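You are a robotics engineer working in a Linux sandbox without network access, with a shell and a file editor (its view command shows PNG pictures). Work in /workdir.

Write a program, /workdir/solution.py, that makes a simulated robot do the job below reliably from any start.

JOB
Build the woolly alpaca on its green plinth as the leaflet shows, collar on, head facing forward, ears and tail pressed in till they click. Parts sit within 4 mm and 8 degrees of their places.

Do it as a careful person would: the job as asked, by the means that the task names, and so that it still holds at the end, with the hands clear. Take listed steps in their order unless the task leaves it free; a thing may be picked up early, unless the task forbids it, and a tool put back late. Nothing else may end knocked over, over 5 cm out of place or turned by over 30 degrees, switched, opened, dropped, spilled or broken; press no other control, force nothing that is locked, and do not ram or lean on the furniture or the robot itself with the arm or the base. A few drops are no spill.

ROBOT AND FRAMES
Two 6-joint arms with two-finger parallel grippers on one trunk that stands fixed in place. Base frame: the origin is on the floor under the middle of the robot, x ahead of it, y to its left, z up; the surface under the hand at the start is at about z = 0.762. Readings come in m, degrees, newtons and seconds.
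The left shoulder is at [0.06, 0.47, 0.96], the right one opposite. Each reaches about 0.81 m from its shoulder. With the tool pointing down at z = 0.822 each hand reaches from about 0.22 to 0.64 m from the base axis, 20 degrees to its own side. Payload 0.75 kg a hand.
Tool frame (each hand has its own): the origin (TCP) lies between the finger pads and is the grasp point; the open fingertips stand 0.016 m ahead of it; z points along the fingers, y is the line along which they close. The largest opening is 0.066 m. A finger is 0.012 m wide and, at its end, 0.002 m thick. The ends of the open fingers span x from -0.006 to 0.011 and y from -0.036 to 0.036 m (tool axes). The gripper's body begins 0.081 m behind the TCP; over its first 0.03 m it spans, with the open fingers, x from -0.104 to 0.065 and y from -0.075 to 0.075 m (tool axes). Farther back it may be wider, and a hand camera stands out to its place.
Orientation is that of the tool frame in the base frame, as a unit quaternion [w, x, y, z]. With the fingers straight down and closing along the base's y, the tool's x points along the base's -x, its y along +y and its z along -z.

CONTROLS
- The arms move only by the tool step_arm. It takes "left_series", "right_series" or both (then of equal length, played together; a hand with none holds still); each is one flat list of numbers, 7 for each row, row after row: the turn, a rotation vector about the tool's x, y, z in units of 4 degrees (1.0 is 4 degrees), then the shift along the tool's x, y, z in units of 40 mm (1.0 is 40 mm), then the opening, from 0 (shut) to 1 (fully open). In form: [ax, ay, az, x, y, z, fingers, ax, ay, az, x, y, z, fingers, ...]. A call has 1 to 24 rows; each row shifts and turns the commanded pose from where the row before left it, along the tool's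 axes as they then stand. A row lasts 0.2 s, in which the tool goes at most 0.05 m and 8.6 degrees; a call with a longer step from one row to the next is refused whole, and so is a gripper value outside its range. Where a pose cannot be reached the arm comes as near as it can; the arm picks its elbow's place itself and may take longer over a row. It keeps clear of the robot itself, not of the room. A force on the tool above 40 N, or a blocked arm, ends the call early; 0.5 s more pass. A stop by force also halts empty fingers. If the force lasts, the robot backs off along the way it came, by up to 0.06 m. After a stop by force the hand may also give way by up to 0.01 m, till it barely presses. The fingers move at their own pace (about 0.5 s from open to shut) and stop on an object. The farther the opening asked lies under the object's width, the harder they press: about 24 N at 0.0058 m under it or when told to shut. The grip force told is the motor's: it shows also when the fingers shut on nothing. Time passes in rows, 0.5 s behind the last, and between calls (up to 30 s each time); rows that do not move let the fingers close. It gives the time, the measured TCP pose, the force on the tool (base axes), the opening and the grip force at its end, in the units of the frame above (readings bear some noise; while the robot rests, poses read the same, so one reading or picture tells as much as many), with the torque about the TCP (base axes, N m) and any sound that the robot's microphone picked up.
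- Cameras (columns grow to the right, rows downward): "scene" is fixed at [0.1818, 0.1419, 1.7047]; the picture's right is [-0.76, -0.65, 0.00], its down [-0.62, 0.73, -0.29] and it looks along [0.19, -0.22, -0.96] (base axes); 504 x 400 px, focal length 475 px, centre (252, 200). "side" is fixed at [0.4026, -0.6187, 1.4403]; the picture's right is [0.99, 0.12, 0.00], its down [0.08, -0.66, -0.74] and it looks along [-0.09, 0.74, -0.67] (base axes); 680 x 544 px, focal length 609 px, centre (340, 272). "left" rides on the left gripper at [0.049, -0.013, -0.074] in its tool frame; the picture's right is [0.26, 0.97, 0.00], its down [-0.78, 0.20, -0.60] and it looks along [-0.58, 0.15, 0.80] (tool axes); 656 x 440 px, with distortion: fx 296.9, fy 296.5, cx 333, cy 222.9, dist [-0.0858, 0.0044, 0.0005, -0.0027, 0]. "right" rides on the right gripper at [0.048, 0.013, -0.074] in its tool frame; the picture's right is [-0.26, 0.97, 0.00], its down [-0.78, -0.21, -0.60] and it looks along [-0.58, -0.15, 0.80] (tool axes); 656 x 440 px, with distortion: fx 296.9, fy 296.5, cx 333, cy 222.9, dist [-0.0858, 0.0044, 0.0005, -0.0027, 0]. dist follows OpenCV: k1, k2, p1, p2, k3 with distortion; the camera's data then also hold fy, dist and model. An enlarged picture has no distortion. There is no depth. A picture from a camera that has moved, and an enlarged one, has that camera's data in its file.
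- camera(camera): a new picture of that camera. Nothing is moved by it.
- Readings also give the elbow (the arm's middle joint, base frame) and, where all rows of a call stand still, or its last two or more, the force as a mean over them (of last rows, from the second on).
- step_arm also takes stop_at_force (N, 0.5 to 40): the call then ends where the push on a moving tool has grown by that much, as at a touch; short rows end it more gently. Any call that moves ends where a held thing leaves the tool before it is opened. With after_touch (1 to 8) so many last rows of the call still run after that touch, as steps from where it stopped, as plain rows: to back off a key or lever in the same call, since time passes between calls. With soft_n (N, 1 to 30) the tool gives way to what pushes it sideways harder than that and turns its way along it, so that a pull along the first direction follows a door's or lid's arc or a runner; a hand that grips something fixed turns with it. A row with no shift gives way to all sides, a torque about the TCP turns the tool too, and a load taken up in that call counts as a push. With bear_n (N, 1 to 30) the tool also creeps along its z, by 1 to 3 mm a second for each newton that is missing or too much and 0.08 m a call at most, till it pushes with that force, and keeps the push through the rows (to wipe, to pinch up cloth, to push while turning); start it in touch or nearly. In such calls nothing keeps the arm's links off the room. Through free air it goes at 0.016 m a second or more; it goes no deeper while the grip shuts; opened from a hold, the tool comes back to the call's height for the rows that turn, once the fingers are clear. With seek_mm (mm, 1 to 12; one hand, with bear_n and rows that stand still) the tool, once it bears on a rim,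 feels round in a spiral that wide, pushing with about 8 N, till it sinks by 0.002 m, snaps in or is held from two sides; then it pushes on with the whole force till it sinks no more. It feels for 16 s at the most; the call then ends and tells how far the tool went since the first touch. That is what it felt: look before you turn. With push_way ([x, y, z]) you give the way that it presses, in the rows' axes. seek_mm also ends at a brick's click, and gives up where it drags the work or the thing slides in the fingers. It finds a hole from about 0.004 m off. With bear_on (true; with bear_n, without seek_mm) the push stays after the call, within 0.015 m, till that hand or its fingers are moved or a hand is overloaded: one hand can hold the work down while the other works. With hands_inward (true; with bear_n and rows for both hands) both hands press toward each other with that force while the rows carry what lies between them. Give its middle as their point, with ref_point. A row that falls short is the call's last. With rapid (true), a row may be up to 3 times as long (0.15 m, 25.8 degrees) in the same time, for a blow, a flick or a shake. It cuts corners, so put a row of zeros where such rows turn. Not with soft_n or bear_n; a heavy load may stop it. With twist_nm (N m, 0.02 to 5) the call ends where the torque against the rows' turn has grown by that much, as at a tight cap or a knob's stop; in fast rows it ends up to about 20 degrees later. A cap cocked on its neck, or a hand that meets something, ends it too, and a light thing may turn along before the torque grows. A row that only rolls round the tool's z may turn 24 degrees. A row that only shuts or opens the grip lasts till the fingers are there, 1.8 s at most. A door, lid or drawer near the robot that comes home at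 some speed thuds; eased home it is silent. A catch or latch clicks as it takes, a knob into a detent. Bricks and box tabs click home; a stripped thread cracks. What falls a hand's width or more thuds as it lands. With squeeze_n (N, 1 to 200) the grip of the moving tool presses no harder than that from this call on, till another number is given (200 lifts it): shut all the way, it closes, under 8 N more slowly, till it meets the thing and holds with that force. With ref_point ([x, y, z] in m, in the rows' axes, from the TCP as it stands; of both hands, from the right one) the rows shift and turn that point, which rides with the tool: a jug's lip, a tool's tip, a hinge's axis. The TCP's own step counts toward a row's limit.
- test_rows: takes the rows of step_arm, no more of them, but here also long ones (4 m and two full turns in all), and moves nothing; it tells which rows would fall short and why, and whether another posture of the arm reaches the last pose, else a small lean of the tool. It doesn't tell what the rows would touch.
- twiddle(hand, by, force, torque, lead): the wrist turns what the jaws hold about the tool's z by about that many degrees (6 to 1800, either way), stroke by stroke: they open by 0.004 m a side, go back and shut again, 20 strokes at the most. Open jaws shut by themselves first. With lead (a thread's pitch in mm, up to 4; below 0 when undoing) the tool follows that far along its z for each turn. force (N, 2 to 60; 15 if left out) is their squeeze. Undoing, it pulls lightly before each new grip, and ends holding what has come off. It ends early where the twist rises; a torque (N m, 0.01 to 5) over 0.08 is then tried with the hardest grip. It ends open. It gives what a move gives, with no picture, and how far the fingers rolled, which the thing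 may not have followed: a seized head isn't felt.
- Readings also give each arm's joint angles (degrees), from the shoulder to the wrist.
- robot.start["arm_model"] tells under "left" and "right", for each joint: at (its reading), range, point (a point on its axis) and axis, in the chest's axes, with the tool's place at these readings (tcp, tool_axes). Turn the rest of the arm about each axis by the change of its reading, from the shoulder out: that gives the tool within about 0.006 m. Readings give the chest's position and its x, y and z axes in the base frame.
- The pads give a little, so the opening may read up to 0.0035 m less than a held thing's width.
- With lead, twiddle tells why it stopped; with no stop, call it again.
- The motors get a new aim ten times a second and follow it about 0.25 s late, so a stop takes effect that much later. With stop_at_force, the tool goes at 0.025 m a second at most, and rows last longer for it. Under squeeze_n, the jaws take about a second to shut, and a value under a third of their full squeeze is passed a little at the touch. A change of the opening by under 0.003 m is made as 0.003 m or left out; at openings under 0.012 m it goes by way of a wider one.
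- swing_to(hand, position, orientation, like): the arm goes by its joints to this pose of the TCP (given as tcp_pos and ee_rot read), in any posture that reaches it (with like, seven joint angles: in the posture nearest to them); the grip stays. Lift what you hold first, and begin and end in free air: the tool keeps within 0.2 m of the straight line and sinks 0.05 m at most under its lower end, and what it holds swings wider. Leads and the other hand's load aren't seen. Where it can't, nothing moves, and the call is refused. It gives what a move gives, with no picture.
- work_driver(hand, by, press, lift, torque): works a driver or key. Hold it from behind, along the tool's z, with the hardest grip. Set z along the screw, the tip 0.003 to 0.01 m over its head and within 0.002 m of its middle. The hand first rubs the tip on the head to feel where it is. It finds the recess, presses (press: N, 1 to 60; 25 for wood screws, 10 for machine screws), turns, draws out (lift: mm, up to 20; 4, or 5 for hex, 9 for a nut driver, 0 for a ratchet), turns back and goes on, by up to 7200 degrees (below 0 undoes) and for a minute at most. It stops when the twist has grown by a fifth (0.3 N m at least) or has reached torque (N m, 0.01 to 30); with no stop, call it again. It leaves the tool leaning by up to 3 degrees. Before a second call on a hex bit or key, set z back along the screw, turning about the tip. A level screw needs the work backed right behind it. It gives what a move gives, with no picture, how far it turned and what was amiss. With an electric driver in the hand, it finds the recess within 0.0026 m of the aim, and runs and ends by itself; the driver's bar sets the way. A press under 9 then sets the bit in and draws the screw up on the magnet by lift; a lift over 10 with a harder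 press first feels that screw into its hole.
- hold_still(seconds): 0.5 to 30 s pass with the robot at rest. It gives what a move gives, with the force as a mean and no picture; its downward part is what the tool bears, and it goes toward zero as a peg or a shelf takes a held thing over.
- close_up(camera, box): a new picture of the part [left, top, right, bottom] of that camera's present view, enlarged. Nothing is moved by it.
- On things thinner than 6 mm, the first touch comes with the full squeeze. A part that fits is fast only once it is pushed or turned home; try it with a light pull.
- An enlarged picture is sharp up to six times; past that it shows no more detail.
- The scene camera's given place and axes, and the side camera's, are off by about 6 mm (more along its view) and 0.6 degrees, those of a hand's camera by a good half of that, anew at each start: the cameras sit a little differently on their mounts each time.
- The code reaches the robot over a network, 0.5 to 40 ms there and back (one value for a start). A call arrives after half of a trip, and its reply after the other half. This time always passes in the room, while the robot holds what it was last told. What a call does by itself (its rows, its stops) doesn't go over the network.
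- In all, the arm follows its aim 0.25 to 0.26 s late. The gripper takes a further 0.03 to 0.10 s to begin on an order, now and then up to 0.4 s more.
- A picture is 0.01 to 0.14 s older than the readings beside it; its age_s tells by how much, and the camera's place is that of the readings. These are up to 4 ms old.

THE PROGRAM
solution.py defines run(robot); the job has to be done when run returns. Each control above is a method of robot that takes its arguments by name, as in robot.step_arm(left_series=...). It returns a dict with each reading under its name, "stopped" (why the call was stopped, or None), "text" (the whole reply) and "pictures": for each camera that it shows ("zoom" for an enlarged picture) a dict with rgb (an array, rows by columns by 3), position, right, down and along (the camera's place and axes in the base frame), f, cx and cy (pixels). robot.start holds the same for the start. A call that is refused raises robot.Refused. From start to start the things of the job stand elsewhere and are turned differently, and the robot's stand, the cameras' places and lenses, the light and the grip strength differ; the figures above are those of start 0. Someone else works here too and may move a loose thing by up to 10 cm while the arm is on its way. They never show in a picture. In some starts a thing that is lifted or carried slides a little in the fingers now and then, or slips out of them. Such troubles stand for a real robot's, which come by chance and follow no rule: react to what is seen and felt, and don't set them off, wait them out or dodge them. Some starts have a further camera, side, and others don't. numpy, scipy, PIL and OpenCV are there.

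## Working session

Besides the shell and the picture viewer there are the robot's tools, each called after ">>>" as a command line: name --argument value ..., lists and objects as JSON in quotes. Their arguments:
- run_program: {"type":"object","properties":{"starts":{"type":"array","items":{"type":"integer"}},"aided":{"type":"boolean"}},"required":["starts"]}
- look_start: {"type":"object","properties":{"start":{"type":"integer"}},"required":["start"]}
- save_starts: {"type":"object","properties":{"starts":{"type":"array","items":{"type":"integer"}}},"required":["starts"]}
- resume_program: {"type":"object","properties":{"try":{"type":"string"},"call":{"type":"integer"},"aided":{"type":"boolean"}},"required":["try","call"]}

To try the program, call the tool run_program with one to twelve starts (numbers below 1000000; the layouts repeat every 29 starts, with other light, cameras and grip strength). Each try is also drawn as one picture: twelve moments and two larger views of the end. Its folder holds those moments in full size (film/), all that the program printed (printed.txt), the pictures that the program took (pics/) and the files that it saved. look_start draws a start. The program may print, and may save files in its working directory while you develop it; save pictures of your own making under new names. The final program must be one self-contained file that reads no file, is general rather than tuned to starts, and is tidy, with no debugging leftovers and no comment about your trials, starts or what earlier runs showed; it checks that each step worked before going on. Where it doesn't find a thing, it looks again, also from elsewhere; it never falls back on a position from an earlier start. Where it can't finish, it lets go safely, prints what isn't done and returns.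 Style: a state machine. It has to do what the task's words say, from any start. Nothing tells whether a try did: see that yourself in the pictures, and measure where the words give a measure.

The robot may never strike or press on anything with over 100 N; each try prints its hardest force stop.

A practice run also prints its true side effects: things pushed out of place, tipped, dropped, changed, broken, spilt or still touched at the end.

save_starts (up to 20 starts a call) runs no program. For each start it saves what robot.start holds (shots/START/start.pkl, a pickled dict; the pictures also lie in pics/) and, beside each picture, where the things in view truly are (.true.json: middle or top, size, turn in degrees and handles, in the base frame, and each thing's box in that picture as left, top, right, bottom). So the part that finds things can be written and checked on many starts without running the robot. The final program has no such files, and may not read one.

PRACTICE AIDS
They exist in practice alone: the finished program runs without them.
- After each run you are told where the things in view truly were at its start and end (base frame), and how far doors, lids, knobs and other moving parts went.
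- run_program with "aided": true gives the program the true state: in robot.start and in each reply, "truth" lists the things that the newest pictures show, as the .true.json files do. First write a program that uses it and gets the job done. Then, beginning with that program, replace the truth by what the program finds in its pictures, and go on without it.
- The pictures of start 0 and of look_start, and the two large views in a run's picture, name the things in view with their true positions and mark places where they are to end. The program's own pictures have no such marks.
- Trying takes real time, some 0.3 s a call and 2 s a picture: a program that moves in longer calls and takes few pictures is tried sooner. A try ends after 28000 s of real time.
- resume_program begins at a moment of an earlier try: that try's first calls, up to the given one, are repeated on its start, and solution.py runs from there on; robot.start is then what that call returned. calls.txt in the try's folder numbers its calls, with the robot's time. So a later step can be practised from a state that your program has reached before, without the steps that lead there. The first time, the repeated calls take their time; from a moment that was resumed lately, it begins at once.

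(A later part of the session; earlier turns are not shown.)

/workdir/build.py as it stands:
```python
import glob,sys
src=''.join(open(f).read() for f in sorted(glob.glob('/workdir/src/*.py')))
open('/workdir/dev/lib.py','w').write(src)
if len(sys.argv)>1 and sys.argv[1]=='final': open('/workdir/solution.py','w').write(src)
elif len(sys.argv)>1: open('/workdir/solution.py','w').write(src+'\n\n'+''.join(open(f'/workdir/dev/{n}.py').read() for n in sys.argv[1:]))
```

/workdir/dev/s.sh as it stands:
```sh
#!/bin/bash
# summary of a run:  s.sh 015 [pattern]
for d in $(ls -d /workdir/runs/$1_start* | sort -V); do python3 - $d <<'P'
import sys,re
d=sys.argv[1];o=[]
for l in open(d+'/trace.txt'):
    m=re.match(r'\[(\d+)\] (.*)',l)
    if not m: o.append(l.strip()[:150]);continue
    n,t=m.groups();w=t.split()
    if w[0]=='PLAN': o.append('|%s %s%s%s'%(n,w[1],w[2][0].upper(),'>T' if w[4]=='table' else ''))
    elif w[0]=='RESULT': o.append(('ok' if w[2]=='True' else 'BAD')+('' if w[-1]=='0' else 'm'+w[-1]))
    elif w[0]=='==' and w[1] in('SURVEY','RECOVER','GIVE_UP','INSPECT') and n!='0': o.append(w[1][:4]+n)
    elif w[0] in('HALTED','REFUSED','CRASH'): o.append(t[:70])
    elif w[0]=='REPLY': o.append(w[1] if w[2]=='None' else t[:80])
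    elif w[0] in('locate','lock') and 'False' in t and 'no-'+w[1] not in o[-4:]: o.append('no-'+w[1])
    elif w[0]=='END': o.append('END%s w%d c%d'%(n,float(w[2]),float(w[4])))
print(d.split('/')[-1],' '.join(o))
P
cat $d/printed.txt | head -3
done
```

```bash
cd /workdir && awk -F'[][]' '$2>=254 && $2<=345' runs/027_start108/trace.txt | grep -v '   n \| settle ' | cut -c1-200 | head -70; cat dev/tools.py | head -120
```

```text
[254] == CHECK
[256] study [255, 256] *plinth=0.96 *leg=0.83 [ 0.  -0.2  0.  -0.  -0.   0. ] [ 0.2 -0.2 -0.2  0.2 -0.1 -0.1] 0.1s
[256] RESULT leg True [ 0.1 -0.2 -0.2] 0.22 click False misses 0
[256] == CHOOSE
[256] == FORESEE
[256] == CHOOSE
[256] PLAN body left to body [ 0.  0. 77.] tilt 23 open 66 w 50 14.9s
[256] == REACH
[258] travel left [ 53.  35.  83.  -9.  82. 144.] err [-0.  -0.  -0.  -0.2  0.   0. ] 0.0s
[259] study [259] *body=0.94 [ 0.1  0.   0.  -0.   0.  -0. ] 0.1s
[263] study [263] *body=0.92 [ 0.  -0.1  0.  -0.  -0.   0. ] 0.0s
[266] == TAKE
[267] grip 0.00 51.20
[271] study [271] *body=0.40 [0.5 4.3 1.5 1.9 0.  4.9] 0.3s
[271] == CARRY
[272] REPLY None stopped in row 1 (left hand): the held thing left the tool; the commanded pose is now the measured one
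[272] HALTED stopped in row 1 (left hand): the held thing left the tool; the commanded pose is now the measured one
[272] == RECOVER
[273] grip 0.00 0.00
[279] == SURVEY
[293] study [293] *plinth=0.98 *leg rack=0.88 *parts rack=0.89 *head=0.95 *collar=0.84 *neck=0.91 *tail=0.66 *ear=0.82 *ear=0.81 [0.1 0.3 0.  0.  0.  0.1] [-0.  -0.6  0.   0.   0.   0. ] 0.6s
[293] socket body False
[293] locate body 1 0.91 True [332. 132. 795.] tilt 0
[293] == CHOOSE
[293] PLAN body right to body [ 0.  0. 77.] tilt 30 open 66 w 50 15.7s
[293] == REACH
[294] travel right [ 63.  52.  54.  12.  45. -20.] err [ 0.2 -0.2  0.4  0.1 -0.3  0. ] 0.0s
[295] study [295] *body=0.95 [-0.3 -0.3  0.  -0.   0.  -0. ] 0.0s
[299] study [299] *body=0.91 [ 0.  -0.1  0.  -0.  -0.  -0. ] 0.0s
[304] == TAKE
[305] grip 0.00 51.20
[310] study [310] *body=0.88 [ 0.  -0.6  1.   0.1  0.3 -0.3] 0.1s
[310] == CARRY
[311] travel left [ 22.  28.  84.  56.  61. -91.] err [ 0.1  0.5  0.7 -0.5 -0.8 -0.1] 0.0s
[312] REPLY thud, thud stopped in row 5 (right hand): the held thing left the tool; the commanded pose is now the measured one
[312] HALTED stopped in row 5 (right hand): the held thing left the tool; the commanded pose is now the measured one
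[312] == RECOVER
[313] grip 0.00 0.00
[317] == SURVEY
[332] study [332] *plinth=0.99 *leg rack=0.86 *parts rack=0.89 *head=0.95 *collar=0.85 *neck=0.93 *tail=0.68 *ear=0.84 *ear=0.84 [0.  0.1 0.  0.  0.  0. ] [-0.  -0.1  0.   0.   0.   0. ] 0.6s
[332] socket body False
[332] locate body 1 0.00 False [347.  77. 936.] tilt 1
[332] locate body 4 0.00 False [347.  77. 936.] tilt 1
[333] travel left [ 46.  36.  66.  24.  83. -92.] err [ 0.1 -0.1  1.5 -0.1 -0.9  0.2] 0.1s
[334] study [334]  0.0s
[334] socket body False
[334] locate body 1 0.00 False [347.  77. 936.] tilt 1
[334] locate body 4 0.00 False [347.  77. 936.] tilt 1
[335] travel left [48. 27. 76.  9. 80. -7.] err [-0.1  0.3  0.8  0.1 -0.5 -0.2] 0.0s
[336] study [336]  0.0s
[336] socket body False
[336] locate body 1 0.00 False [347.  77. 936.] tilt 1
[336] locate body 4 0.00 False [347.  77. 936.] tilt 1
[337] travel left [56. 30. 77. -7. 58. 43.] err [-0.   0.2  1.   0.2  0.1 -0.1] 0.0s
[338] study [338]  0.0s
[338] socket body False
[338] locate body 1 0.00 False [347.  77. 936.] tilt 1
[338] locate body 4 0.00 False [347.  77. 936.] tilt 1
[339] travel left [ 50.  22.  85. -15.  70.  88.] err [ 0.1  0.2  0.5 -0.1 -0.1  0.1] 0.0s
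[340] study [340]  0.0s
[340] socket body False
[340] locate body 1 0.00 False [347.  77. 936.] tilt 1
[340] locate body 4 0.00 False [347.  77. 936.] tilt 1
[341] travel left [ 49.  12. 100.   9.  71.  -8.] err [ 0.1 -0.   0.1 -0.2 -0.1  0.6] 0.0s
[342] study [342]  0.0s
[342] socket body False
[342] locate body 1 0.00 False [347.  77. 936.] tilt 1
[342] locate body 4 0.00 False [347.  77. 936.] tilt 1
[344] travel right [ 51.  34.  67.   3.  82. -37.] err [ 0.  -0.   0.1  0.1 -0.1  0.1] 0.1s
[345] study [345]  0.1s
import pickle,time,os,copyreg,json,traceback,resource
np.set_printoptions(precision=2,suppress=True,linewidth=200)
U=np.repeat([MM,DEG],3)
class Log:
    def __init__(s,robot): s.r=robot;s.start=robot.start;s.Refused=robot.Refused;s.n=0;s.L=[];s.f=open('trace.txt','w');s.clock=0;s.truth=[]
    def __getattr__(s,n):
        def f(**k):
            try: r=getattr(s.r,n)(**k)
            except s.Refused as e: note('REFUSED',n,e);raise
            s.n+=1;s.clock=r.get('clock',s.clock)
            for p in r.get('pictures',{}).values(): p['call']=s.n
            s.L.append((n,k,{a:b for a,b in r.items() if a not in('pictures','text')}))
            if r.get('heard') or r.get('stopped'): note('REPLY',r.get('heard'),r.get('stopped'))
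            s.truth=r.get('truth',[]) or s.truth
            return r
        return f
LOG=None
def note(*a):
    print('[%d]'%LOG.n,*[('%.2f'%x if isinstance(x,float) else x) for x in a],file=LOG.f,flush=True)
def draw(shot,things,blockers):
    im=np.clip(shot.rgb[:,:,::-1],0,255).astype(np.uint8).copy();S=Solids(blockers)
    for t in things:
        if not len(t.shape.edges): continue
        s=edge_samples(shot,t,S,6,150)
        if not len(s.points): continue
        for a,c in zip(shot.project(apply(t.world,s.points))[0],s.cues): cv2.circle(im,tuple(int(x*16) for x in a),12,[(255,255,0),(255,0,255),(0,255,255)][c],-1,cv2.LINE_AA,4)
    return im
def snapshot(w,shots,targets):
    frames=list(dict.fromkeys([f for t in w.kit+w.blockers()+list(w.belief.slots) for f in t.chain()]));ix={f:i for i,f in enumerate(frames)}
    return dict(frames=[(f.name,ix.get(f.parent),f.local,getattr(f,'reading',None),getattr(f,'errors',None),w.belief.slots.get(f)) for f in frames],cov=w.belief.covariance.copy(),
      shots=[(s.lens,ix[s.camera],cv2.imencode('.jpg',np.clip(s.rgb[:,:,::-1],0,255).astype(np.uint8),[1,97,cv2.IMWRITE_JPEG_SAMPLING_FACTOR,cv2.IMWRITE_JPEG_SAMPLING_FACTOR_444])[1]) for s in shots],targets=[ix[t] for t in targets],kit=[ix[t] for t in w.kit],lost=[ix[t] for t in w.lost],
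      clutter=[t.shape.pieces[0].facets for t in w.clutter],arms=[dict(tool=ix[a.tool],camera=ix[a.camera],linkage=ix[a.linkage],shoulder=ix[a.shoulder],width=a.width,held=ix.get(a.held)) for a in w.arms],overhead=ix[w.overhead],truth=LOG.truth)
def hook(cls,name):
    def deco(f):
        g=getattr(cls,name);setattr(cls,name,lambda *a,**k: f(g,*a,**k))
    return deco
@hook(Workplace,'study')
def _(g,self,shots,targets=()):
    os.makedirs('ov',exist_ok=True);n=shots[0].lens['call'];f='ov/%04d.pkl'%n
    if not os.path.exists(f): pickle.dump(snapshot(self,shots,targets),open(f,'wb'))
    before={t:t.world for t in targets};t0=time.process_time();sc=g(self,shots,targets)
    note('study',[s.lens['call'] for s in shots],' '.join('%s%s=%.2f'%('*'*(t in targets),t.name,v) for t,v in sc.items() if t in targets or v<.55),*[(twist_between(before[t],t.world)/U).round(1) for t in targets[-2:]],'%.1fs'%(time.process_time()-t0))
    for s in shots: cv2.imwrite('ov/%04d.jpg'%s.lens['call'],draw(s,self.things,self.blockers()),[1,85])
    return sc
@hook(Workplace,'locate')
def _(g,self,shot,thing,rests,least):
    r=g(self,shot,thing,rests,least);note('locate',thing.name,len(rests),float(r),thing not in self.lost,(apply(thing.world,hub(thing))/MM).round(),'tilt %.0f'%(angle_between(thing.world[:3,2],UP)/DEG));return r
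@hook(Workplace,'lock_on')
def _(g,self,arm,shot,things):
    os.makedirs('ov',exist_ok=True);n=shot.lens['call'];pickle.dump(snapshot(self,[shot],[]),open('ov/%04d.pkl'%n,'wb'))
    r=g(self,arm,shot,things);note('lock',r,np.degrees(arm.linkage.errors).round(1));return r
@hook(Workplace,'locate_in_socket')
def _(g,self,shot,part): g(self,shot,part);note('socket',part.name,part not in self.lost)
@hook(Arm,'settle')
def _(g,self,goal,point,tolerance,*a,**k):
    n=LOG.n;m=self.miss(goal,point);r=g(self,goal,point,tolerance,*a,**k);note('settle',r,LOG.n-n,(m/U).round(1)[:3],'->',(self.miss(goal,point)/U).round(1));return r
@hook(Arm,'nudge')
def _(g,self,goal,point,push=None):
    m=self.miss(goal,point);b=self.angles;c=self.drive.command;tr=self.drive.trim;g(self,goal,point,push);self.force=np.array(LOG.L[-1][2][self.hand+'_ft_force']);NUD.append((LOG.n,self.hand,push,b,c,tr,STEP[0],self.angles,self.force))
    note('  n',push,(m/U).round(1)[:3],'->',(self.miss(goal,point)/U).round(1),'F',self.force.round(),*(['h %.1f'%(JOB.height()/MM)] if JOB.holding else []))
NUD=[];STEP=[0]
@hook(Drive,'best_step')
def _(g,*a): STEP[0]=g(*a);return STEP[0]
@hook(Arm,'grip')
def _(g,self,o): g(self,o);note('grip',o/MM,self.width/MM)
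@hook(Workplace,'travel')
def _(g,self,arm,goal):
    t=time.process_time();g(self,arm,goal);note('travel',arm.hand,np.degrees(goal).round(),'err',np.degrees(arm.angles-goal).round(1),'%.1fs'%(time.process_time()-t))
for _s in State:
    if _s is not State.DONE:
        @hook(Job,_s.name.lower())
        def _(g,self,_s=_s):
            global JOB
            JOB=self;t=time.process_time();note('==',_s.name)
            try: r=g(self)
            except Halted as e: note('HALTED',e);raise
            if r is State.SHOVE: note('SHOVE',self.part.name,self.arm.hand,(middle(self.part)/MM).round(),((self.setting.seat.local-self.part.world)[:3,3]/MM).round(),(self.part.world@self.grasp.hold.pose)[:3,2],'%.1fs'%(time.process_time()-t))
            if r is State.REACH: note('PLAN',self.part.name,self.arm.hand,'to',self.setting.seat.name,(self.setting.seat.local[:3,3]/MM).round(),'tilt %.0f open %.0f w %.0f'%(math.copysign(math.acos(-self.grasp.hold.pose[2,2])/DEG,-self.grasp.hold.pose[2,0]),self.grasp.opening/MM,self.grasp.hold.width),'%.1fs'%(time.process_time()-t))
            if _s is State.CHECK and self.setting.seat.base is not TABLE: o,a=offset_from(self.setting.seat,self.part);note('RESULT',self.part.name,self.part in self.seated,(o/MM).round(1),a/DEG,'click',self.arm.clicked,'misses',self.misses)
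            return r
def run(robot):
    global LOG
    LOG=Log(robot);t=time.time()
    try: Job(LOG).run()
    except Exception: note('CRASH',traceback.format_exc());raise
    finally: pickle.dump(NUD,open('nud.pkl','wb'));pickle.dump(LOG.L,open('log.pkl','wb'));note('END wall',time.time()-t,'cpu',time.process_time(),'clock',LOG.clock,'MB',resource.getrusage(0).ru_maxrss//1000)
```

```bash
cd /workdir && python3 build.py tools
```

```text
(no output)
```

>>> run_program --starts '[162,163,164,165,166,167,168,170]'

```text
start 162: the program ran to its end; ended at 914 s after 697 calls; force stops 0; side effects: none; picture: runs/034_start162/film.png
truly, at the start (base frame, m): alpaca plinth middle [0.496, -0.054, 0.773], turned 16.0 degrees; alpaca leg middle [0.471, 0.223, 0.811], turned -111.0 degrees; alpaca leg middle [0.522, 0.204, 0.811], turned -111.0 degrees; alpaca leg middle [0.454, 0.178, 0.811], turned -111.0 degrees; alpaca leg middle [0.504, 0.159, 0.811], turned -111.0 degrees; alpaca body middle [0.323, 0.049, 0.786], turned -110.0 degrees; alpaca neck middle [0.298, -0.201, 0.803], turned 55.0 degrees; beaded collar middle [0.507, -0.195, 0.767], turned 105.0 degrees; alpaca head middle [0.496, 0.046, 0.778], turned -2.0 degrees; alpaca ear middle [0.241, -0.013, 0.768], turned -98.0 degrees; alpaca ear middle [0.291, -0.147, 0.768], turned -162.0 degrees; pompom tail middle [0.433, -0.218, 0.79], turned 20.0 degrees; parts rack middle [0.406, -0.239, 0.774], turned -91.0 degrees; leg rack middle [0.488, 0.191, 0.774], turned -111.0 degrees; woolly alpaca leaflet middle [0.711, -0.014, 0.895], turned -92.0 degrees; folder middle [0.345, 0.479, 0.81], turned -88.0 degrees
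truly, at the end (base frame, m): alpaca plinth middle [0.496, -0.054, 0.773], turned 15.0 degrees; alpaca leg middle [0.461, -0.078, 0.809], turned 104.0 degrees; alpaca leg middle [0.531, -0.031, 0.809], turned 136.0 degrees; alpaca leg middle [0.538, -0.056, 0.809], turned 137.0 degrees; alpaca leg middle [0.454, -0.052, 0.809], turned 150.0 degrees; alpaca body middle [0.496, -0.054, 0.86], turned -165.0 degrees; alpaca neck middle [0.458, -0.065, 0.91], turned -165.0 degrees; beaded collar middle [0.458, -0.065, 0.887], turned 106.0 degrees; alpaca head middle [0.446, -0.068, 0.954], turned -166.0 degrees; alpaca ear middle [0.458, -0.055, 0.98], turned 141.0 degrees; alpaca ear middle [0.463, -0.074, 0.98], turned -148.0 degrees; pompom tail middle [0.54, -0.042, 0.89], turned 7.0 degrees; folder middle [0.345, 0.479, 0.81], turned -88.0 degrees; folder middle [0.345, 0.483, 0.8], turned -93.0 degrees; folder middle [0.345, 0.501, 0.79], turned -85.0 degrees; folder middle [0.345, 0.491, 0.778], turned -92.0 degrees

start 163: the program ran to its end; ended at 806 s after 628 calls; force stops 0; side effects: none; picture: runs/034_start163/film.png
truly, at the start (base frame, m): alpaca plinth middle [0.422, 0.013, 0.773], turned -80.0 degrees; alpaca leg middle [0.465, 0.18, 0.811], turned -87.0 degrees; alpaca leg middle [0.519, 0.183, 0.811], turned -87.0 degrees; alpaca leg middle [0.467, 0.132, 0.811], turned -87.0 degrees; alpaca leg middle [0.521, 0.135, 0.811], turned -87.0 degrees; alpaca body middle [0.37, 0.187, 0.786], turned -80.0 degrees; alpaca neck middle [0.346, -0.116, 0.803], turned -177.0 degrees; beaded collar middle [0.519, 0.002, 0.767], turned 166.0 degrees; alpaca head middle [0.254, 0.009, 0.778], turned -9.0 degrees; alpaca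 ear middle [0.327, -0.019, 0.768], turned 24.0 degrees; alpaca ear middle [0.337, -0.231, 0.768], turned 111.0 degrees; pompom tail middle [0.269, -0.212, 0.771], turned 169.0 degrees; leg rack middle [0.493, 0.158, 0.774], turned -87.0 degrees; folder middle [0.345, 0.479, 0.81], turned -88.0 degrees; parts rack middle [0.415, -0.2, 0.774], turned -90.0 degrees; folder middle [0.345, 0.483, 0.8], turned -93.0 degrees
truly, at the end (base frame, m): alpaca plinth middle [0.421, 0.013, 0.773], turned -80.0 degrees; alpaca leg middle [0.402, 0.051, 0.809], turned 100.0 degrees; alpaca leg middle [0.441, -0.024, 0.809], turned -125.0 degrees; alpaca leg middle [0.427, 0.055, 0.809], turned -80.0 degrees; alpaca leg middle [0.416, -0.028, 0.809], turned -95.0 degrees; alpaca body middle [0.421, 0.014, 0.86], turned 100.0 degrees; alpaca neck middle [0.414, 0.053, 0.91], turned -170.0 degrees; beaded collar middle [0.414, 0.053, 0.887], turned 154.0 degrees; alpaca head middle [0.412, 0.065, 0.954], turned 99.0 degrees; alpaca ear middle [0.424, 0.052, 0.98], turned -41.0 degrees; alpaca ear middle [0.405, 0.048, 0.98], turned -114.0 degrees; pompom tail middle [0.43, -0.032, 0.89], turned -128.0 degrees; folder middle [0.345, 0.479, 0.81], turned -88.0 degrees; folder middle [0.345, 0.483, 0.8], turned -93.0 degrees; folder middle [0.345, 0.501, 0.79], turned -85.0 degrees; folder middle [0.345, 0.491, 0.778], turned -92.0 degrees

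start 164: the program ran to its end; ended at 716 s after 638 calls; force stops 0; side effects: none; picture: runs/034_start164/film.png
truly, at the start (base frame, m): alpaca plinth middle [0.456, 0.014, 0.773], turned 78.0 degrees; alpaca leg middle [0.364, 0.208, 0.811], turned -67.0 degrees; alpaca leg middle [0.413, 0.229, 0.811], turned -67.0 degrees; alpaca leg middle [0.382, 0.164, 0.811], turned -67.0 degrees; alpaca leg middle [0.432, 0.185, 0.811], turned -67.0 degrees; alpaca body middle [0.299, 0.055, 0.786], turned -169.0 degrees; alpaca neck middle [0.247, -0.026, 0.803], turned -88.0 degrees; beaded collar middle [0.294, -0.202, 0.767], turned -53.0 degrees; alpaca head middle [0.312, -0.12, 0.778], turned -79.0 degrees; alpaca ear middle [0.489, -0.138, 0.768], turned 74.0 degrees; alpaca ear middle [0.503, -0.188, 0.768], turned -83.0 degrees; pompom tail middle [0.528, -0.237, 0.771], turned -14.0 degrees; leg rack middle [0.398, 0.196, 0.774], turned -67.0 degrees; parts rack middle [0.415, -0.2, 0.774], turned -90.0 degrees; folder middle [0.345, 0.479, 0.81], turned -88.0 degrees; folder middle [0.345, 0.483, 0.8], turned -93.0 degrees
truly, at the end (base frame, m): alpaca plinth middle [0.455, 0.014, 0.773], turned 78.0 degrees; alpaca leg middle [0.477, 0.051, 0.809], turned 151.0 degrees; alpaca leg middle [0.451, 0.056, 0.809], turned -73.0 degrees; alpaca leg middle [0.46, -0.027, 0.809], turned 122.0 degrees; alpaca leg middle [0.434, -0.022, 0.809], turned 153.0 degrees; alpaca body middle [0.455, 0.015, 0.86], turned 78.0 degrees; alpaca neck middle [0.464, 0.054, 0.91], turned -102.0 degrees; beaded collar middle [0.463, 0.054, 0.887], turned -50.0 degrees; alpaca head middle [0.466, 0.065, 0.954], turned 78.0 degrees; alpaca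 ear middle [0.472, 0.049, 0.98], turned -128.0 degrees; alpaca ear middle [0.454, 0.053, 0.98], turned 174.0 degrees; pompom tail middle [0.446, -0.03, 0.89], turned -137.0 degrees; folder middle [0.345, 0.479, 0.81], turned -88.0 degrees; folder middle [0.345, 0.483, 0.8], turned -93.0 degrees; folder middle [0.345, 0.501, 0.79], turned -85.0 degrees; folder middle [0.345, 0.491, 0.778], turned -92.0 degrees

start 165: the program ran to its end; ended at 997 s after 728 calls; force stops 0; side effects: none; picture: runs/034_start165/film.png
truly, at the start (base frame, m): alpaca plinth middle [0.465, 0.047, 0.773], turned -90.0 degrees; alpaca leg middle [0.506, 0.218, 0.811], turned -72.0 degrees; alpaca leg middle [0.557, 0.235, 0.811], turned -72.0 degrees; alpaca leg middle [0.52, 0.173, 0.811], turned -72.0 degrees; alpaca leg middle [0.572, 0.189, 0.811], turned -72.0 degrees; alpaca body middle [0.389, 0.232, 0.786], turned -61.0 degrees; alpaca neck middle [0.575, -0.179, 0.803], turned 131.0 degrees; beaded collar middle [0.351, -0.128, 0.767], turned -177.0 degrees; alpaca head middle [0.39, -0.039, 0.778], turned -90.0 degrees; alpaca ear middle [0.383, -0.188, 0.768], turned -125.0 degrees; alpaca ear middle [0.466, -0.07, 0.768], turned 166.0 degrees; pompom tail middle [0.588, -0.117, 0.771], turned 30.0 degrees; parts rack middle [0.476, -0.125, 0.774], turned -90.0 degrees; leg rack middle [0.539, 0.204, 0.774], turned -72.0 degrees
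truly, at the end (base frame, m): alpaca plinth middle [0.464, 0.048, 0.773], turned -90.0 degrees; alpaca leg middle [0.451, 0.088, 0.809], turned -89.0 degrees; alpaca leg middle [0.477, 0.088, 0.809], turned -120.0 degrees; alpaca leg middle [0.451, 0.008, 0.809], turned -45.0 degrees; alpaca leg middle [0.478, 0.008, 0.809], turned -57.0 degrees; alpaca body middle [0.464, 0.048, 0.86], turned 90.0 degrees; alpaca neck middle [0.464, 0.088, 0.91], turned 90.0 degrees; beaded collar middle [0.464, 0.088, 0.887], turned -162.0 degrees; alpaca head middle [0.464, 0.1, 0.954], turned 90.0 degrees; alpaca ear middle [0.474, 0.085, 0.98], turned -124.0 degrees; alpaca ear middle [0.455, 0.085, 0.98], turned 147.0 degrees; pompom tail middle [0.465, 0.002, 0.89], turned 153.0 degrees; folder middle [0.395, 0.529, 0.81], turned -88.0 degrees; folder middle [0.395, 0.533, 0.8], turned -93.0 degrees; folder middle [0.395, 0.551, 0.79], turned -85.0 degrees; folder middle [0.395, 0.541, 0.778], turned -92.0 degrees

start 166: the program ran to its end; ended at 854 s after 654 calls; force stops 0; side effects: none; picture: runs/034_start166/film.png
truly, at the start (base frame, m): alpaca plinth middle [0.485, 0.03, 0.773], turned -90.0 degrees; alpaca leg middle [0.449, 0.21, 0.811], turned -61.0 degrees; alpaca leg middle [0.497, 0.236, 0.811], turned -61.0 degrees; alpaca leg middle [0.473, 0.168, 0.811], turned -61.0 degrees; alpaca leg middle [0.52, 0.194, 0.811], turned -61.0 degrees; alpaca body middle [0.337, 0.146, 0.786], turned -93.0 degrees; alpaca neck middle [0.309, -0.138, 0.803], turned -154.0 degrees; beaded collar middle [0.387, 0.009, 0.767], turned 132.0 degrees; alpaca head middle [0.308, -0.029, 0.778], turned -116.0 degrees; alpaca ear middle [0.42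, -0.142, 0.768], turned -96.0 degrees; alpaca ear middle [0.552, 0.004, 0.768], turned 154.0 degrees; pompom tail middle [0.373, -0.042, 0.771], turned -132.0 degrees; leg rack middle [0.485, 0.202, 0.774], turned -61.0 degrees; parts rack middle [0.48, -0.122, 0.774], turned -89.0 degrees; woolly alpaca leaflet middle [0.731, 0.052, 0.895], turned -92.0 degrees; folder middle [0.395, 0.529, 0.81], turned -88.0 degrees
truly, at the end (base frame, m): alpaca plinth middle [0.484, 0.029, 0.773], turned -89.0 degrees; alpaca leg middle [0.472, -0.011, 0.809], turned 179.0 degrees; alpaca leg middle [0.471, 0.069, 0.809], turned -88.0 degrees; alpaca leg middle [0.498, -0.01, 0.809], turned -180.0 degrees; alpaca leg middle [0.497, 0.07, 0.809], turned -58.0 degrees; alpaca body middle [0.484, 0.029, 0.86], turned 91.0 degrees; alpaca neck middle [0.483, 0.069, 0.91], turned 1.0 degrees; beaded collar middle [0.483, 0.069, 0.887], turned 118.0 degrees; alpaca head middle [0.483, 0.081, 0.954], turned 91.0 degrees; alpaca ear middle [0.474, 0.066, 0.98], turned -33.0 degrees; alpaca ear middle [0.493, 0.066, 0.98], turned -151.0 degrees; pompom tail middle [0.485, -0.017, 0.89], turned 60.0 degrees; folder middle [0.395, 0.529, 0.81], turned -88.0 degrees; folder middle [0.395, 0.533, 0.8], turned -93.0 degrees; folder middle [0.395, 0.551, 0.79], turned -85.0 degrees; folder middle [0.395, 0.541, 0.778], turned -92.0 degrees

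start 167: the program ran to its end; ended at 747 s after 590 calls; force stops 0; side effects: none; picture: runs/034_start167/film.png
truly, at the start (base frame, m): alpaca plinth middle [0.47, 0.052, 0.773], turned -179.0 degrees; alpaca leg middle [0.451, 0.238, 0.811], turned -127.0 degrees; alpaca leg middle [0.494, 0.206, 0.811], turned -127.0 degrees; alpaca leg middle [0.422, 0.2, 0.811], turned -127.0 degrees; alpaca leg middle [0.465, 0.168, 0.811], turned -127.0 degrees; alpaca body middle [0.331, 0.198, 0.786], turned -82.0 degrees; alpaca neck middle [0.366, -0.137, 0.803], turned 91.0 degrees; beaded collar middle [0.347, -0.165, 0.767], turned 178.0 degrees; alpaca head middle [0.32, -0.057, 0.778], turned 85.0 degrees; alpaca ear middle [0.34, -0.128, 0.768], turned -100.0 degrees; alpaca ear middle [0.569, -0.08, 0.768], turned -146.0 degrees; pompom tail middle [0.398, -0.185, 0.771], turned 4.0 degrees; parts rack middle [0.465, -0.15, 0.774], turned -90.0 degrees; leg rack middle [0.458, 0.203, 0.774], turned -127.0 degrees; folder middle [0.395, 0.529, 0.81], turned -88.0 degrees; folder middle [0.395, 0.533, 0.8], turned -93.0 degrees
truly, at the end (base frame, m): alpaca plinth middle [0.47, 0.052, 0.773], turned -179.0 degrees; alpaca leg middle [0.43, 0.039, 0.809], turned -130.0 degrees; alpaca leg middle [0.51, 0.04, 0.809], turned -13.0 degrees; alpaca leg middle [0.43, 0.065, 0.809], turned 63.0 degrees; alpaca leg middle [0.51, 0.066, 0.809], turned 91.0 degrees; alpaca body middle [0.47, 0.052, 0.86], turned -180.0 degrees; alpaca neck middle [0.43, 0.052, 0.91], turned 90.0 degrees; beaded collar middle [0.431, 0.052, 0.887], turned -48.0 degrees; alpaca head middle [0.418, 0.052, 0.954], turned 179.0 degrees; alpaca ear middle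 [0.433, 0.042, 0.98], turned -110.0 degrees; alpaca ear middle [0.433, 0.061, 0.98], turned -74.0 degrees; pompom tail middle [0.516, 0.052, 0.89], turned 19.0 degrees; folder middle [0.395, 0.529, 0.81], turned -88.0 degrees; folder middle [0.395, 0.533, 0.8], turned -93.0 degrees; folder middle [0.395, 0.551, 0.79], turned -85.0 degrees; folder middle [0.395, 0.541, 0.778], turned -92.0 degrees

start 168: the program ran to its end; ended at 775 s after 611 calls; force stops 0; side effects: none; picture: runs/034_start168/film.png
truly, at the start (base frame, m): alpaca plinth middle [0.495, 0.018, 0.773], turned -2.0 degrees; alpaca leg middle [0.495, 0.214, 0.811], turned -75.0 degrees; alpaca leg middle [0.548, 0.228, 0.811], turned -75.0 degrees; alpaca leg middle [0.507, 0.168, 0.811], turned -75.0 degrees; alpaca leg middle [0.56, 0.181, 0.811], turned -75.0 degrees; alpaca body middle [0.319, 0.193, 0.786], turned -135.0 degrees; alpaca neck middle [0.338, -0.135, 0.803], turned 95.0 degrees; beaded collar middle [0.284, -0.129, 0.767], turned -140.0 degrees; alpaca head middle [0.317, 0.008, 0.778], turned 9.0 degrees; alpaca ear middle [0.45, -0.077, 0.768], turned -163.0 degrees; alpaca ear middle [0.541, 0.098, 0.768], turned -22.0 degrees; pompom tail middle [0.238, 0.001, 0.771], turned -103.0 degrees; leg rack middle [0.528, 0.198, 0.774], turned -75.0 degrees; parts rack middle [0.52, -0.118, 0.774], turned -77.0 degrees; woolly alpaca leaflet middle [0.712, 0.043, 0.895], turned -88.0 degrees; folder middle [0.345, 0.579, 0.81], turned -88.0 degrees
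truly, at the end (base frame, m): alpaca plinth middle [0.496, 0.018, 0.773], turned -3.0 degrees; alpaca leg middle [0.456, 0.033, 0.809], turned 135.0 degrees; alpaca leg middle [0.536, 0.029, 0.809], turned -139.0 degrees; alpaca leg middle [0.535, 0.003, 0.809], turned -172.0 degrees; alpaca leg middle [0.455, 0.007, 0.809], turned -94.0 degrees; alpaca body middle [0.496, 0.018, 0.86], turned 178.0 degrees; alpaca neck middle [0.456, 0.019, 0.91], turned 88.0 degrees; beaded collar middle [0.455, 0.019, 0.887], turned -121.0 degrees; alpaca head middle [0.444, 0.02, 0.954], turned 178.0 degrees; alpaca ear middle [0.459, 0.01, 0.98], turned -129.0 degrees; alpaca ear middle [0.459, 0.029, 0.98], turned 119.0 degrees; pompom tail middle [0.542, 0.016, 0.89], turned -178.0 degrees; folder middle [0.345, 0.579, 0.81], turned -88.0 degrees; folder middle [0.345, 0.583, 0.8], turned -93.0 degrees; folder middle [0.345, 0.601, 0.79], turned -85.0 degrees; folder middle [0.345, 0.591, 0.778], turned -92.0 degrees

start 170: the program ran to its end; ended at 720 s after 575 calls; force stops 0; side effects: none; picture: runs/034_start170/film.png
truly, at the start (base frame, m): alpaca plinth middle [0.397, 0.009, 0.773], turned -84.0 degrees; alpaca leg middle [0.415, 0.206, 0.811], turned -98.0 degrees; alpaca leg middle [0.469, 0.199, 0.811], turned -98.0 degrees; alpaca leg middle [0.409, 0.159, 0.811], turned -98.0 degrees; alpaca leg middle [0.462, 0.151, 0.811], turned -98.0 degrees; alpaca body middle [0.271, 0.141, 0.786], turned -65.0 degrees; alpaca neck middle [0.305, -0.179, 0.803], turned -136.0 degrees; beaded collar middle [0.53, -0.132, 0.767], turned -67.0 degrees; alpaca head middle [0.335, -0.114, 0.778], turned 177.0 degrees; alpaca ear middle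 [0.257, -0.034, 0.768], turned 53.0 degrees; alpaca ear middle [0.459, -0.14, 0.768], turned -51.0 degrees; pompom tail middle [0.474, -0.208, 0.771], turned 64.0 degrees; parts rack middle [0.402, -0.205, 0.774], turned -84.0 degrees; leg rack middle [0.439, 0.179, 0.774], turned -98.0 degrees; woolly alpaca leaflet middle [0.673, 0.011, 0.895], turned -90.0 degrees; folder middle [0.345, 0.479, 0.81], turned -88.0 degrees
truly, at the end (base frame, m): alpaca plinth middle [0.397, 0.008, 0.773], turned -84.0 degrees; alpaca leg middle [0.405, 0.049, 0.809], turned -113.0 degrees; alpaca leg middle [0.414, -0.03, 0.809], turned 111.0 degrees; alpaca leg middle [0.388, -0.033, 0.809], turned 142.0 degrees; alpaca leg middle [0.38, 0.047, 0.809], turned -129.0 degrees; alpaca body middle [0.397, 0.008, 0.86], turned -84.0 degrees; alpaca neck middle [0.401, -0.032, 0.91], turned 7.0 degrees; beaded collar middle [0.401, -0.032, 0.887], turned -47.0 degrees; alpaca head middle [0.402, -0.043, 0.954], turned -83.0 degrees; alpaca ear middle [0.41, -0.027, 0.98], turned -105.0 degrees; alpaca ear middle [0.391, -0.03, 0.98], turned -126.0 degrees; pompom tail middle [0.392, 0.054, 0.89], turned -111.0 degrees; folder middle [0.345, 0.479, 0.81], turned -88.0 degrees; folder middle [0.345, 0.483, 0.8], turned -93.0 degrees; folder middle [0.345, 0.501, 0.79], turned -85.0 degrees; folder middle [0.345, 0.491, 0.778], turned -92.0 degrees
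```

```bash
cd /workdir && bash dev/s.sh 034 | cut -c1-900
```

```text
034_start162 |43 legL ok |84 legL ok |139 legL ok |182 legL ok |224 bodyR ok |265 tailR SURV267 |283 tailR SURV286 |300 tailR |303 tailR>T |306 tailR>T |309 tailR |348 tailL |351 tailL SURV353 no-tail |369 tailL snap ok |417 neckR ok |461 collarR ok |506 headL>T |540 headR ok |583 earR snap ok |637 earL snap ok INSP689 END697 w2500 c916
034_start163 |50 collarL>T |77 legL ok |120 legL ok |162 legL ok |204 legL ok |251 bodyL SURV271 ok |314 tailR snap ok |360 neckL ok |403 collarL SURV406 |422 collarL ok |467 headL ok |508 earR snap ok |561 earR snap ok INSP621 END628 w1573 c333
034_start164 |45 legL ok |92 legL ok |146 legL ok |190 legL ok |236 bodyL ok |278 tailR snap ok |322 neckR REPLY thud stopped in row 15 (right hand): the held thing left the tool; the com HALTED stopped in row 15 (right hand): the held thing left the tool; t RECO339 SURV345 no-neck |360 neckL ok |413 collarR ok |469 headR okm1 |527 earR snap ok |576 earR snap ok INSP631 END638 w1354 c201
034_start165 SURV42 no-ear |61 earL>T RECO72 SURV76 |91 earL>T RECO102 SURV108 |123 earR>T SURV125 no-ear |142 earL>T |146 earR>T |150 earR>T |191 legL ok |232 legL ok |275 legL ok |319 legL ok |366 bodyL ok |406 tailR snap ok |460 neckR ok |500 collarL ok |542 headR>T |569 headL ok |607 earR snap ok |666 earL snap ok INSP721 END728 w1891 c437
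034_start166 no-False |44 earL>T |77 legL ok |118 legL ok |162 legL ok |200 legL ok |239 bodyL ok |281 tailR snap ok |324 neckR ok |367 collarL ok |411 headL okm1 |473 earR SURV476 no-ear |491 earR snap ok |548 earR>T REPLY None stopped in row 22 (right hand): the held thing left the tool; the com HALTED stopped in row 22 (right hand): the held thing left the tool; t RECO565 SURV570 |583 earR snap ok INSP647 END654 w1643 c312
034_start167 |41 legL ok |86 legL ok |128 legL ok |170 legL ok |215 bodyL ok |249 tailR>T |287 tailR snap ok |333 neckL ok |383 collarR ok |439 headL ok |479 earR snap ok |529 earR snap ok INSP584 END590 w1480 c255
034_start168 |47 earL>T |78 legL ok |119 legL ok |164 legL ok |209 legL ok |251 bodyL ok |284 tailR snap ok |335 neckL ok |393 collarL ok |438 headL okm1 |499 earL snap ok |551 earR snap ok INSP605 END611 w1479 c276
034_start170 |39 legL ok |80 legL ok |129 legL ok |174 legL ok |217 bodyL ok |252 tailR>T |284 tailL snap ok |333 neckR ok |377 collarR ok |422 headR ok |466 earR snap ok |518 earR snap ok INSP569 END575 w1495 c286
```

```bash
cd /workdir && awk -F'[][]' '$2>=264 && $2<=385' runs/034_start162/trace.txt | grep -v '   n \| settle ' | cut -c1-170 | head -110
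```

```text
[264] travel right [31. 22. 88.  3. 70. -5.] err [-0.3 -0.4  0.1  0.2 -0.1 -0.3] 0.1s
[265] study [265] *tail=0.56 [ 1.2  5.5 -1.5  9.5 10.4 10.9] 0.3s
[265] == CHOOSE
[265] PLAN tail right to tail [-46.   0.  44.] tilt 45 open 30 w 25 2.0s
[265] == REACH
[266] travel right [  39.   25.  101.  -12.   47. -123.] err [-0.   0.1  0.  -0.3 -0.2 -0.1] 0.0s
[267] study [267] *tail=0.42 [-2.4 -0.3 -0.6  3.  -3.5  4.1] 0.4s
[267] == SURVEY
[283] study [283] *plinth=0.97 *leg rack=0.90 *parts rack=0.83 *head=0.95 *collar=0.88 *neck=0.82 *ear=0.66 *ear=0.75 [-0.  -0.1  0.   0.   0.  -0.2] [ 0.1  0.   0.   0. 
[283] socket tail False
[283] locate tail 3 0.54 True [ 431. -219.  798.] tilt 63
[283] == CHOOSE
[283] PLAN tail right to tail [-46.   0.  44.] tilt 45 open 39 w 25 0.4s
[283] == REACH
[284] travel right [ 42.  25. 102. -23.  49. -96.] err [ 0.1  0.2  0.1 -0.1 -0.4  0.3] 0.0s
[285] study [285] *tail=0.57 [  0.    2.4  -2.   -7.1 -14.1   6.2] 0.3s
[286] == CHOOSE
[286] == SURVEY
[300] study [300] *plinth=0.97 *leg rack=0.90 *parts rack=0.84 *head=0.96 *collar=0.87 *neck=0.81 *tail=0.70 *ear=0.62 *ear=0.75 [-0.  0.  0.  0.  0. -0.] [ 0.  0.  0.  0
[300] == CHOOSE
[300] PLAN tail right to tail [-46.   0.  44.] tilt 38 open 30 w 25 1.2s
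[300] == REACH
[301] travel right [ 47.  26. 104. -37.  49. -79.] err [-0.  -0.   0.2 -0.  -0.1  0.5] 0.1s
[302] study [302] *tail=0.59 [-1.5  3.5 -3.2  1.9  1.5 -0.1] 0.4s
[303] == CHOOSE
[303] PLAN tail right to table [387.  52. 769.] tilt 67 open 47 w 25 16.6s
[303] == REACH
[304] travel right [ 34.  31.  89.   2.  63. -59.] err [ 0.1  0.1  0.1 -0.2  0.1  0.1] 0.0s
[305] study [305] *tail=0.45 [-0.8  3.3 -2.9  1.6  6.3 -2.2] 0.3s
[306] == CHOOSE
[306] PLAN tail right to table [387.  52. 769.] tilt -56 open 47 w 25 13.8s
[306] == REACH
[307] travel right [38. 39. 78. -8. 77. 45.] err [-0.   0.1 -0.1  0.1  0.1 -0.3] 0.0s
[308] study [308] *tail=0.46 [ 1.5 -5.2  3.  -0.2  3.  -3.1] 0.3s
[309] == CHOOSE
[309] PLAN tail right to tail [-46.   0.  44.] tilt 38 open 30 w 25 0.7s
[309] == REACH
[310] travel right [ 42.  28.  98. -22.  53. -87.] err [-0.   0.3 -0.1  0.   0.1  0.1] 0.1s
[311] study [311] *tail=0.55 [-5.4  0.3 -2.   6.3 17.4 -7.5] 0.4s
[314] study [314] *tail=0.57 [-1.2  0.6  1.2 -2.8 -0.3 -1. ] 0.3s
[319] == TAKE
[320] grip 0.00 22.30
[323] study [323] *tail=0.40 [-4.7  4.6  1.   6.   7.3 -2.3] 0.3s
[323] == CARRY
[324] travel left [ 43.  11.  99.  18.  24. -18.] err [-0.  -0.3  0.9  0.4 -0.3 -0.6] 0.0s
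[325] travel right [42. 43. 52.  1. 57. -9.] err [-0.2 -0.3  0.7  0.3 -0.3 -0.3] 0.3s
[325] == ALIGN
[327] study [326, 327] leg rack=0.47 *tail=0.40 [-0. -0.  0.  0. -0. -0.] [-3.4 -2.3 -2.1 12.1 -5.7 -0.2] 0.6s
[328] == CARRY
[330] travel right [58. 39. 75. -2. 37. 26.] err [ 0.2  0.2  0.2 -0.3 -0.4  0.5] 0.1s
[330] == ALIGN
[331] study [331] *tail=0.58 [-0.8 -0.7  0.5  1.5 -4.1 -0.7] 0.4s
[337] == INSERT
[340] == RELEASE
[341] grip 34.60 34.20
[344] == CHECK
[345] study [345] *tail=0.20 [-12.1   1.   -1.   -0.7  -1.2  -0.4] 0.4s
[347] travel left [51. 38. 65.  7. 78. -5.] err [ 0.  -0.1  0.4 -0.2  0.2  0.4] 0.1s
[348] study [348] *tail=0.70 [ -5.1 -10.   -0.5 -15.2   2.6   1.1] 0.5s
[348] == CHOOSE
[348] PLAN tail left to tail [-46.   0.  44.] tilt 45 open 47 w 25 0.3s
[348] == REACH
[349] travel left [ 70.  53.  62. -42.  82. 111.] err [ 0.  -0.2  0.2 -0.   0.  -0.1] 0.0s
[350] study [350] *tail=0.60 [  5.   -8.1  -9.   -5.6 -23.5  -5.3] 0.5s
[351] == CHOOSE
[351] PLAN tail left to tail [-46.   0.  44.] tilt 45 open 47 w 25 0.3s
[351] == REACH
[352] travel left [ 52.  29. 118. -18. -24. -14.] err [-0.1  0.2  0.   0.2 -0.4 -0.2] 0.2s
[353] study [353] *tail=0.49 [  5.7  -1.   -2.5 -10.1  -5.   -3.4] 0.3s
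[353] == SURVEY
[367] study [367] *plinth=0.97 *leg rack=0.90 *parts rack=0.84 *head=0.95 *collar=0.87 *neck=0.80 *ear=0.68 *ear=0.76 [ 0.4 -0.4  0.  -0.   0.   4. ] [ 0.  0.  0. -0.  0.
[367] socket tail False
[367] locate tail 3 0.49 False [367.  30. 774.] tilt 30
[368] travel left [58. 33. 73. -8. 56. 43.] err [ 0.1 -0.  -0.   0.   0.4  0. ] 0.0s
[369] study [369]  0.0s
[369] socket tail False
[369] locate tail 3 0.56 True [365.  32. 774.] tilt 103
[369] == CHOOSE
[369] PLAN tail left to tail [-46.   0.  44.] tilt 75 open 47 w 25 0.2s
[369] == REACH
[370] travel left [ 65.  47.  68. -27.  69. -74.] err [ 0.   0.3 -0.4 -0.1  0.4  0.2] 0.0s
[371] study [371] *tail=0.63 [ -1.5  -0.3   3.1   4.9 -10.2   1.7] 0.2s
[374] study [374] *tail=0.67 [-0.2 -0.1  0.5  0.8 -1.6  0.2] 0.4s
[378] == TAKE
[379] grip 0.00 22.30
[383] study [383] *tail=0.69 [-1.3  0.4  0.7 -0.2 -3.   3.6] 0.3s
[383] == CARRY
[384] travel right [ 39.  11. 103.  18.  20. -21.] err [ 0.   0.4 -0.2 -0.2  0.   0.3] 0.0s
[385] travel left [ 41.  43.  79. -39. -28.  30.] err [-0.2 -0.2  0.1 -0.3  0.2  0.2] 0.6s
[385] == ALIGN
```

```bash
cd /workdir && awk -F'[][]' '$2>=41 && $2<=170' runs/034_start165/trace.txt | grep -v '   n ' | cut -c1-170 | head -110
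```

```text
[41] travel right [37. 21. 95.  6. 66. -2.] err [ 0.1 -0.1  0.1 -0.1 -0.2  0. ] 0.0s
[42] study [42] *ear=0.44 [ 0.6  0.3 -0.  -0.   0.   0. ] 0.4s
[42] study [42] *ear=0.46 [-1.   1.3  0.  -0.   0.  -4.3] 0.4s
[42] study [42] *ear=0.40 [ 1.7  7.   0.  -0.   0.   0.6] 0.3s
[42] == SURVEY
[57] study [57] *plinth=0.95 *body=0.88 *leg rack=0.83 *parts rack=0.84 *head=0.96 *collar=0.86 *neck=0.85 *tail=0.70 *ear=0.53 [-0.   0.5  0.   0.  -0.  -0.5] [ 2.5 -2.6
[57] socket ear False
[57] locate ear 3 0.48 False [ 384. -195.  768.] tilt 90
[58] travel right [38. 30. 68.  5. 84. -0.] err [-0.   0.3 -0.5 -0.1  0.2 -0.2] 0.1s
[59] study [59]  0.1s
[59] socket ear False
[59] locate ear 3 0.80 True [ 384. -194.  768.] tilt 90
[59] == CHOOSE
[59] == EXAMINE
[60] travel right [42. 53. 38.  5. 91.  1.] err [-0.  -0.2  0.4  0.   0.1  0.1] 0.0s
[61] study [61] *ear=0.62 [-0.1 -1.5 -0.   0.   0.  -1.1] 0.5s
[61] study [61] *ear=0.59 [-0.1 -0.1  0.  -0.   0.  -0.1] 0.5s
[61] study [61] *ear=0.57 [ 5.5 -0.   0.  -0.  -0.  -4.1] 0.5s
[61] == CHOOSE
[61] == FORESEE
[61] PLAN ear left to table [350.  72. 768.] tilt -84 open 62 w 40 45.4s
[61] == REACH
[63] travel left [ 44.  61.  45.  40.  53. -70.] err [ 0.1  0.  -0.1 -0.3  0.1  0.3] 0.1s
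[64] study [64] *ear=0.88 [ 0.1  0.5  0.  -0.   0.  -0.4] 0.1s
[67] settle True 3 [ -0.2   1.6 -31. ] -> [-1.3  0.4 -1.2 -0.   0.2 -0.5]
[68] study [68] *ear=0.85 [-0.1  0.1  0.   0.   0.  -0.1] 0.0s
[69] settle True 1 [-1.9  0.3 -6.9] -> [-0.4 -0.2  0.9 -0.1  0.1 -0.3]
[70] settle True 1 [-0.4 -0.2 -5.1] -> [ 0.3 -0.3 -1.2 -0.2  0.1 -0. ]
[70] == TAKE
[71] grip 0.00 0.00
[72] grip 62.00 61.90
[72] == RECOVER
[76] == SURVEY
[91] study [91] *plinth=0.95 *body=0.89 *leg rack=0.83 *parts rack=0.83 *head=0.94 *collar=0.85 *neck=0.84 *tail=0.70 *ear=0.59 *ear=0.55 [-0.1 -0.1  0.   0.   0.  -0. ] 
[91] == CHOOSE
[91] == FORESEE
[91] PLAN ear left to table [350.  72. 768.] tilt -85 open 49 w 40 42.2s
[91] == REACH
[92] travel left [ 46.  61.  42.  29.  54. -56.] err [-0.   0.4 -0.8 -0.2  0.6  0.1] 0.1s
[93] study [93] *ear=0.82 [ 3.2 -0.2  0.   0.   0.   5.6] 0.4s
[96] settle True 3 [  2.   -1.  -31.8] -> [ 0.8 -0.5  1.6 -0.  -0.5  0. ]
[97] study [97] *ear=0.89 [-0.1  0.3  0.  -0.  -0.  -0.2] 0.0s
[99] settle True 2 [-0.2 -0.5 -4.3] -> [-0.7  0.5  0.4  0.1  0.1  0. ]
[100] settle True 1 [-0.7  0.5 -5.6] -> [-0.3 -0.8 -1.3 -0.1  0.   0. ]
[100] == TAKE
[101] grip 0.00 11.00
[102] grip 49.00 49.00
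[102] == RECOVER
[108] == SURVEY
[123] study [123] *plinth=0.94 *body=0.89 *leg rack=0.83 *parts rack=0.83 *head=0.95 *collar=0.85 *neck=0.85 *tail=0.69 *ear=0.60 *ear=0.41 [-0.  -0.1  0.   0.   0.   0. 
[123] socket ear False
[123] locate ear 3 0.71 True [472. -72. 768.] tilt 90
[123] == CHOOSE
[123] == FORESEE
[123] PLAN ear right to table [350.  71. 768.] tilt 82 open 26 w 12 37.3s
[123] == REACH
[124] travel right [ 49.  51.  54. -12.  73. -45.] err [ 0.1  0.  -0.2 -0.2  0.1  0.2] 0.1s
[125] study [125] *ear=0.38 [ 2.2 -0.2 -0.   0.1  0.  11.7] 0.5s
[125] study [125] *ear=0.37 [ 3.4 -0.1  0.   0.   0.   6.9] 0.5s
[125] study [125] *ear=0.43 [0. 0. 0. 0. 0. 0.] 0.4s
[125] == SURVEY
[140] study [140] *plinth=0.94 *body=0.89 *leg rack=0.81 *parts rack=0.81 *head=0.95 *collar=0.85 *neck=0.85 *tail=0.66 *ear=0.59 [-0.   0.   0.   0.  -0.  -0.1] [-0. -0.
[140] socket ear False
[140] locate ear 3 0.47 False [471. -73. 768.] tilt 90
[141] travel left [53. 48. 41.  5. 73. -5.] err [-0.1  0.2 -0.5  0.   0.5  0. ] 0.1s
[142] study [142]  0.1s
[142] socket ear False
[142] locate ear 3 0.88 True [473. -78. 768.] tilt 90
[142] == CHOOSE
[142] == FORESEE
[142] PLAN ear left to table [353.  71. 768.] tilt 60 open 21 w 12 44.3s
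[142] == REACH
[144] travel left [ 49.  60.  42.  14.  52. 150.] err [-0.1  0.2  0.4  0.3 -0.2 -0.3] 0.1s
[145] study [145] *ear=0.54 [ -9.2   0.1   0.    0.   -0.  -19.6] 0.4s
[145] study [145] *ear=0.53 [ 0.1 -0.1  0.   0.  -0.   0.3] 0.4s
[145] study [145] *ear=0.40 [0. 0. 0. 0. 0. 0.] 0.4s
[146] == CHOOSE
[146] == FORESEE
[146] PLAN ear right to table [350.  72. 768.] tilt 82 open 21 w 12 41.9s
[146] == REACH
[148] travel right [ 49.  53.  51. -12.  77. -32.] err [ 0.1  0.1 -0.2 -0.1  0.2  0.1] 0.1s
[149] study [149] *ear=0.52 [-0.7 -5.1  0.  -0.  -0.   9.1] 0.4s
[150] == CHOOSE
[150] == FORESEE
[150] PLAN ear right to table [350.  72. 768.] tilt 84 open 25 w 11 35.5s
[150] == REACH
[151] travel right [ 46.  58.  40.  -4.  86. -47.] err [-0.1 -0.1  0.1 -0.1 -0.   0.3] 0.0s
[152] study [152] *ear=0.43 [11.3  7.5  0.   0.  -0.  14. ] 0.3s
[156] settle True 4 [  5.7   6.7 -32.9] -> [ 1.1  0.4  1.9 -0.2 -0.5  0. ]
[157] study [157] *ear=0.36 [ 0. -0.  0. -0.  0.  0.] 0.4s
[158] settle True 1 [ 0.9 -0.  -4. ] -> [ 0.9  0.2  0.7 -0.3 -0.5  0. ]
[160] settle True 2 [ 0.9  0.2 -5.3] -> [-0.1 -0.4  0.2 -0.1 -0.5  0.1]
[160] == TAKE
[161] grip 0.00 10.30
[165] study [165] *ear=0.26 [ -0.    1.9   8.3 -12.3  -4.7   2.3] 0.4s
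[165] == CARRY
[167] travel right [ 66.  65.  31. -16.  86. 165.] err [-0.  -0.1 -0.  -0.  -0.4 -0.2] 0.1s
[167] == ALIGN
[168] study [168] *ear=0.59 [ 0.2 -5.   7.6 26.9 -1.1 -1.1] 0.4s
[169] == CARRY
[170] travel right [ 67.  45.  76. -31.  35.  57.] err [-0.1 -0.1 -0.1  0.   0.2  0.2] 0.0s
[170] == ALIGN
```

```bash
cd /workdir && python3 build.py final && cmp solution.py old/final_033.py && echo same
```

```text
same
```

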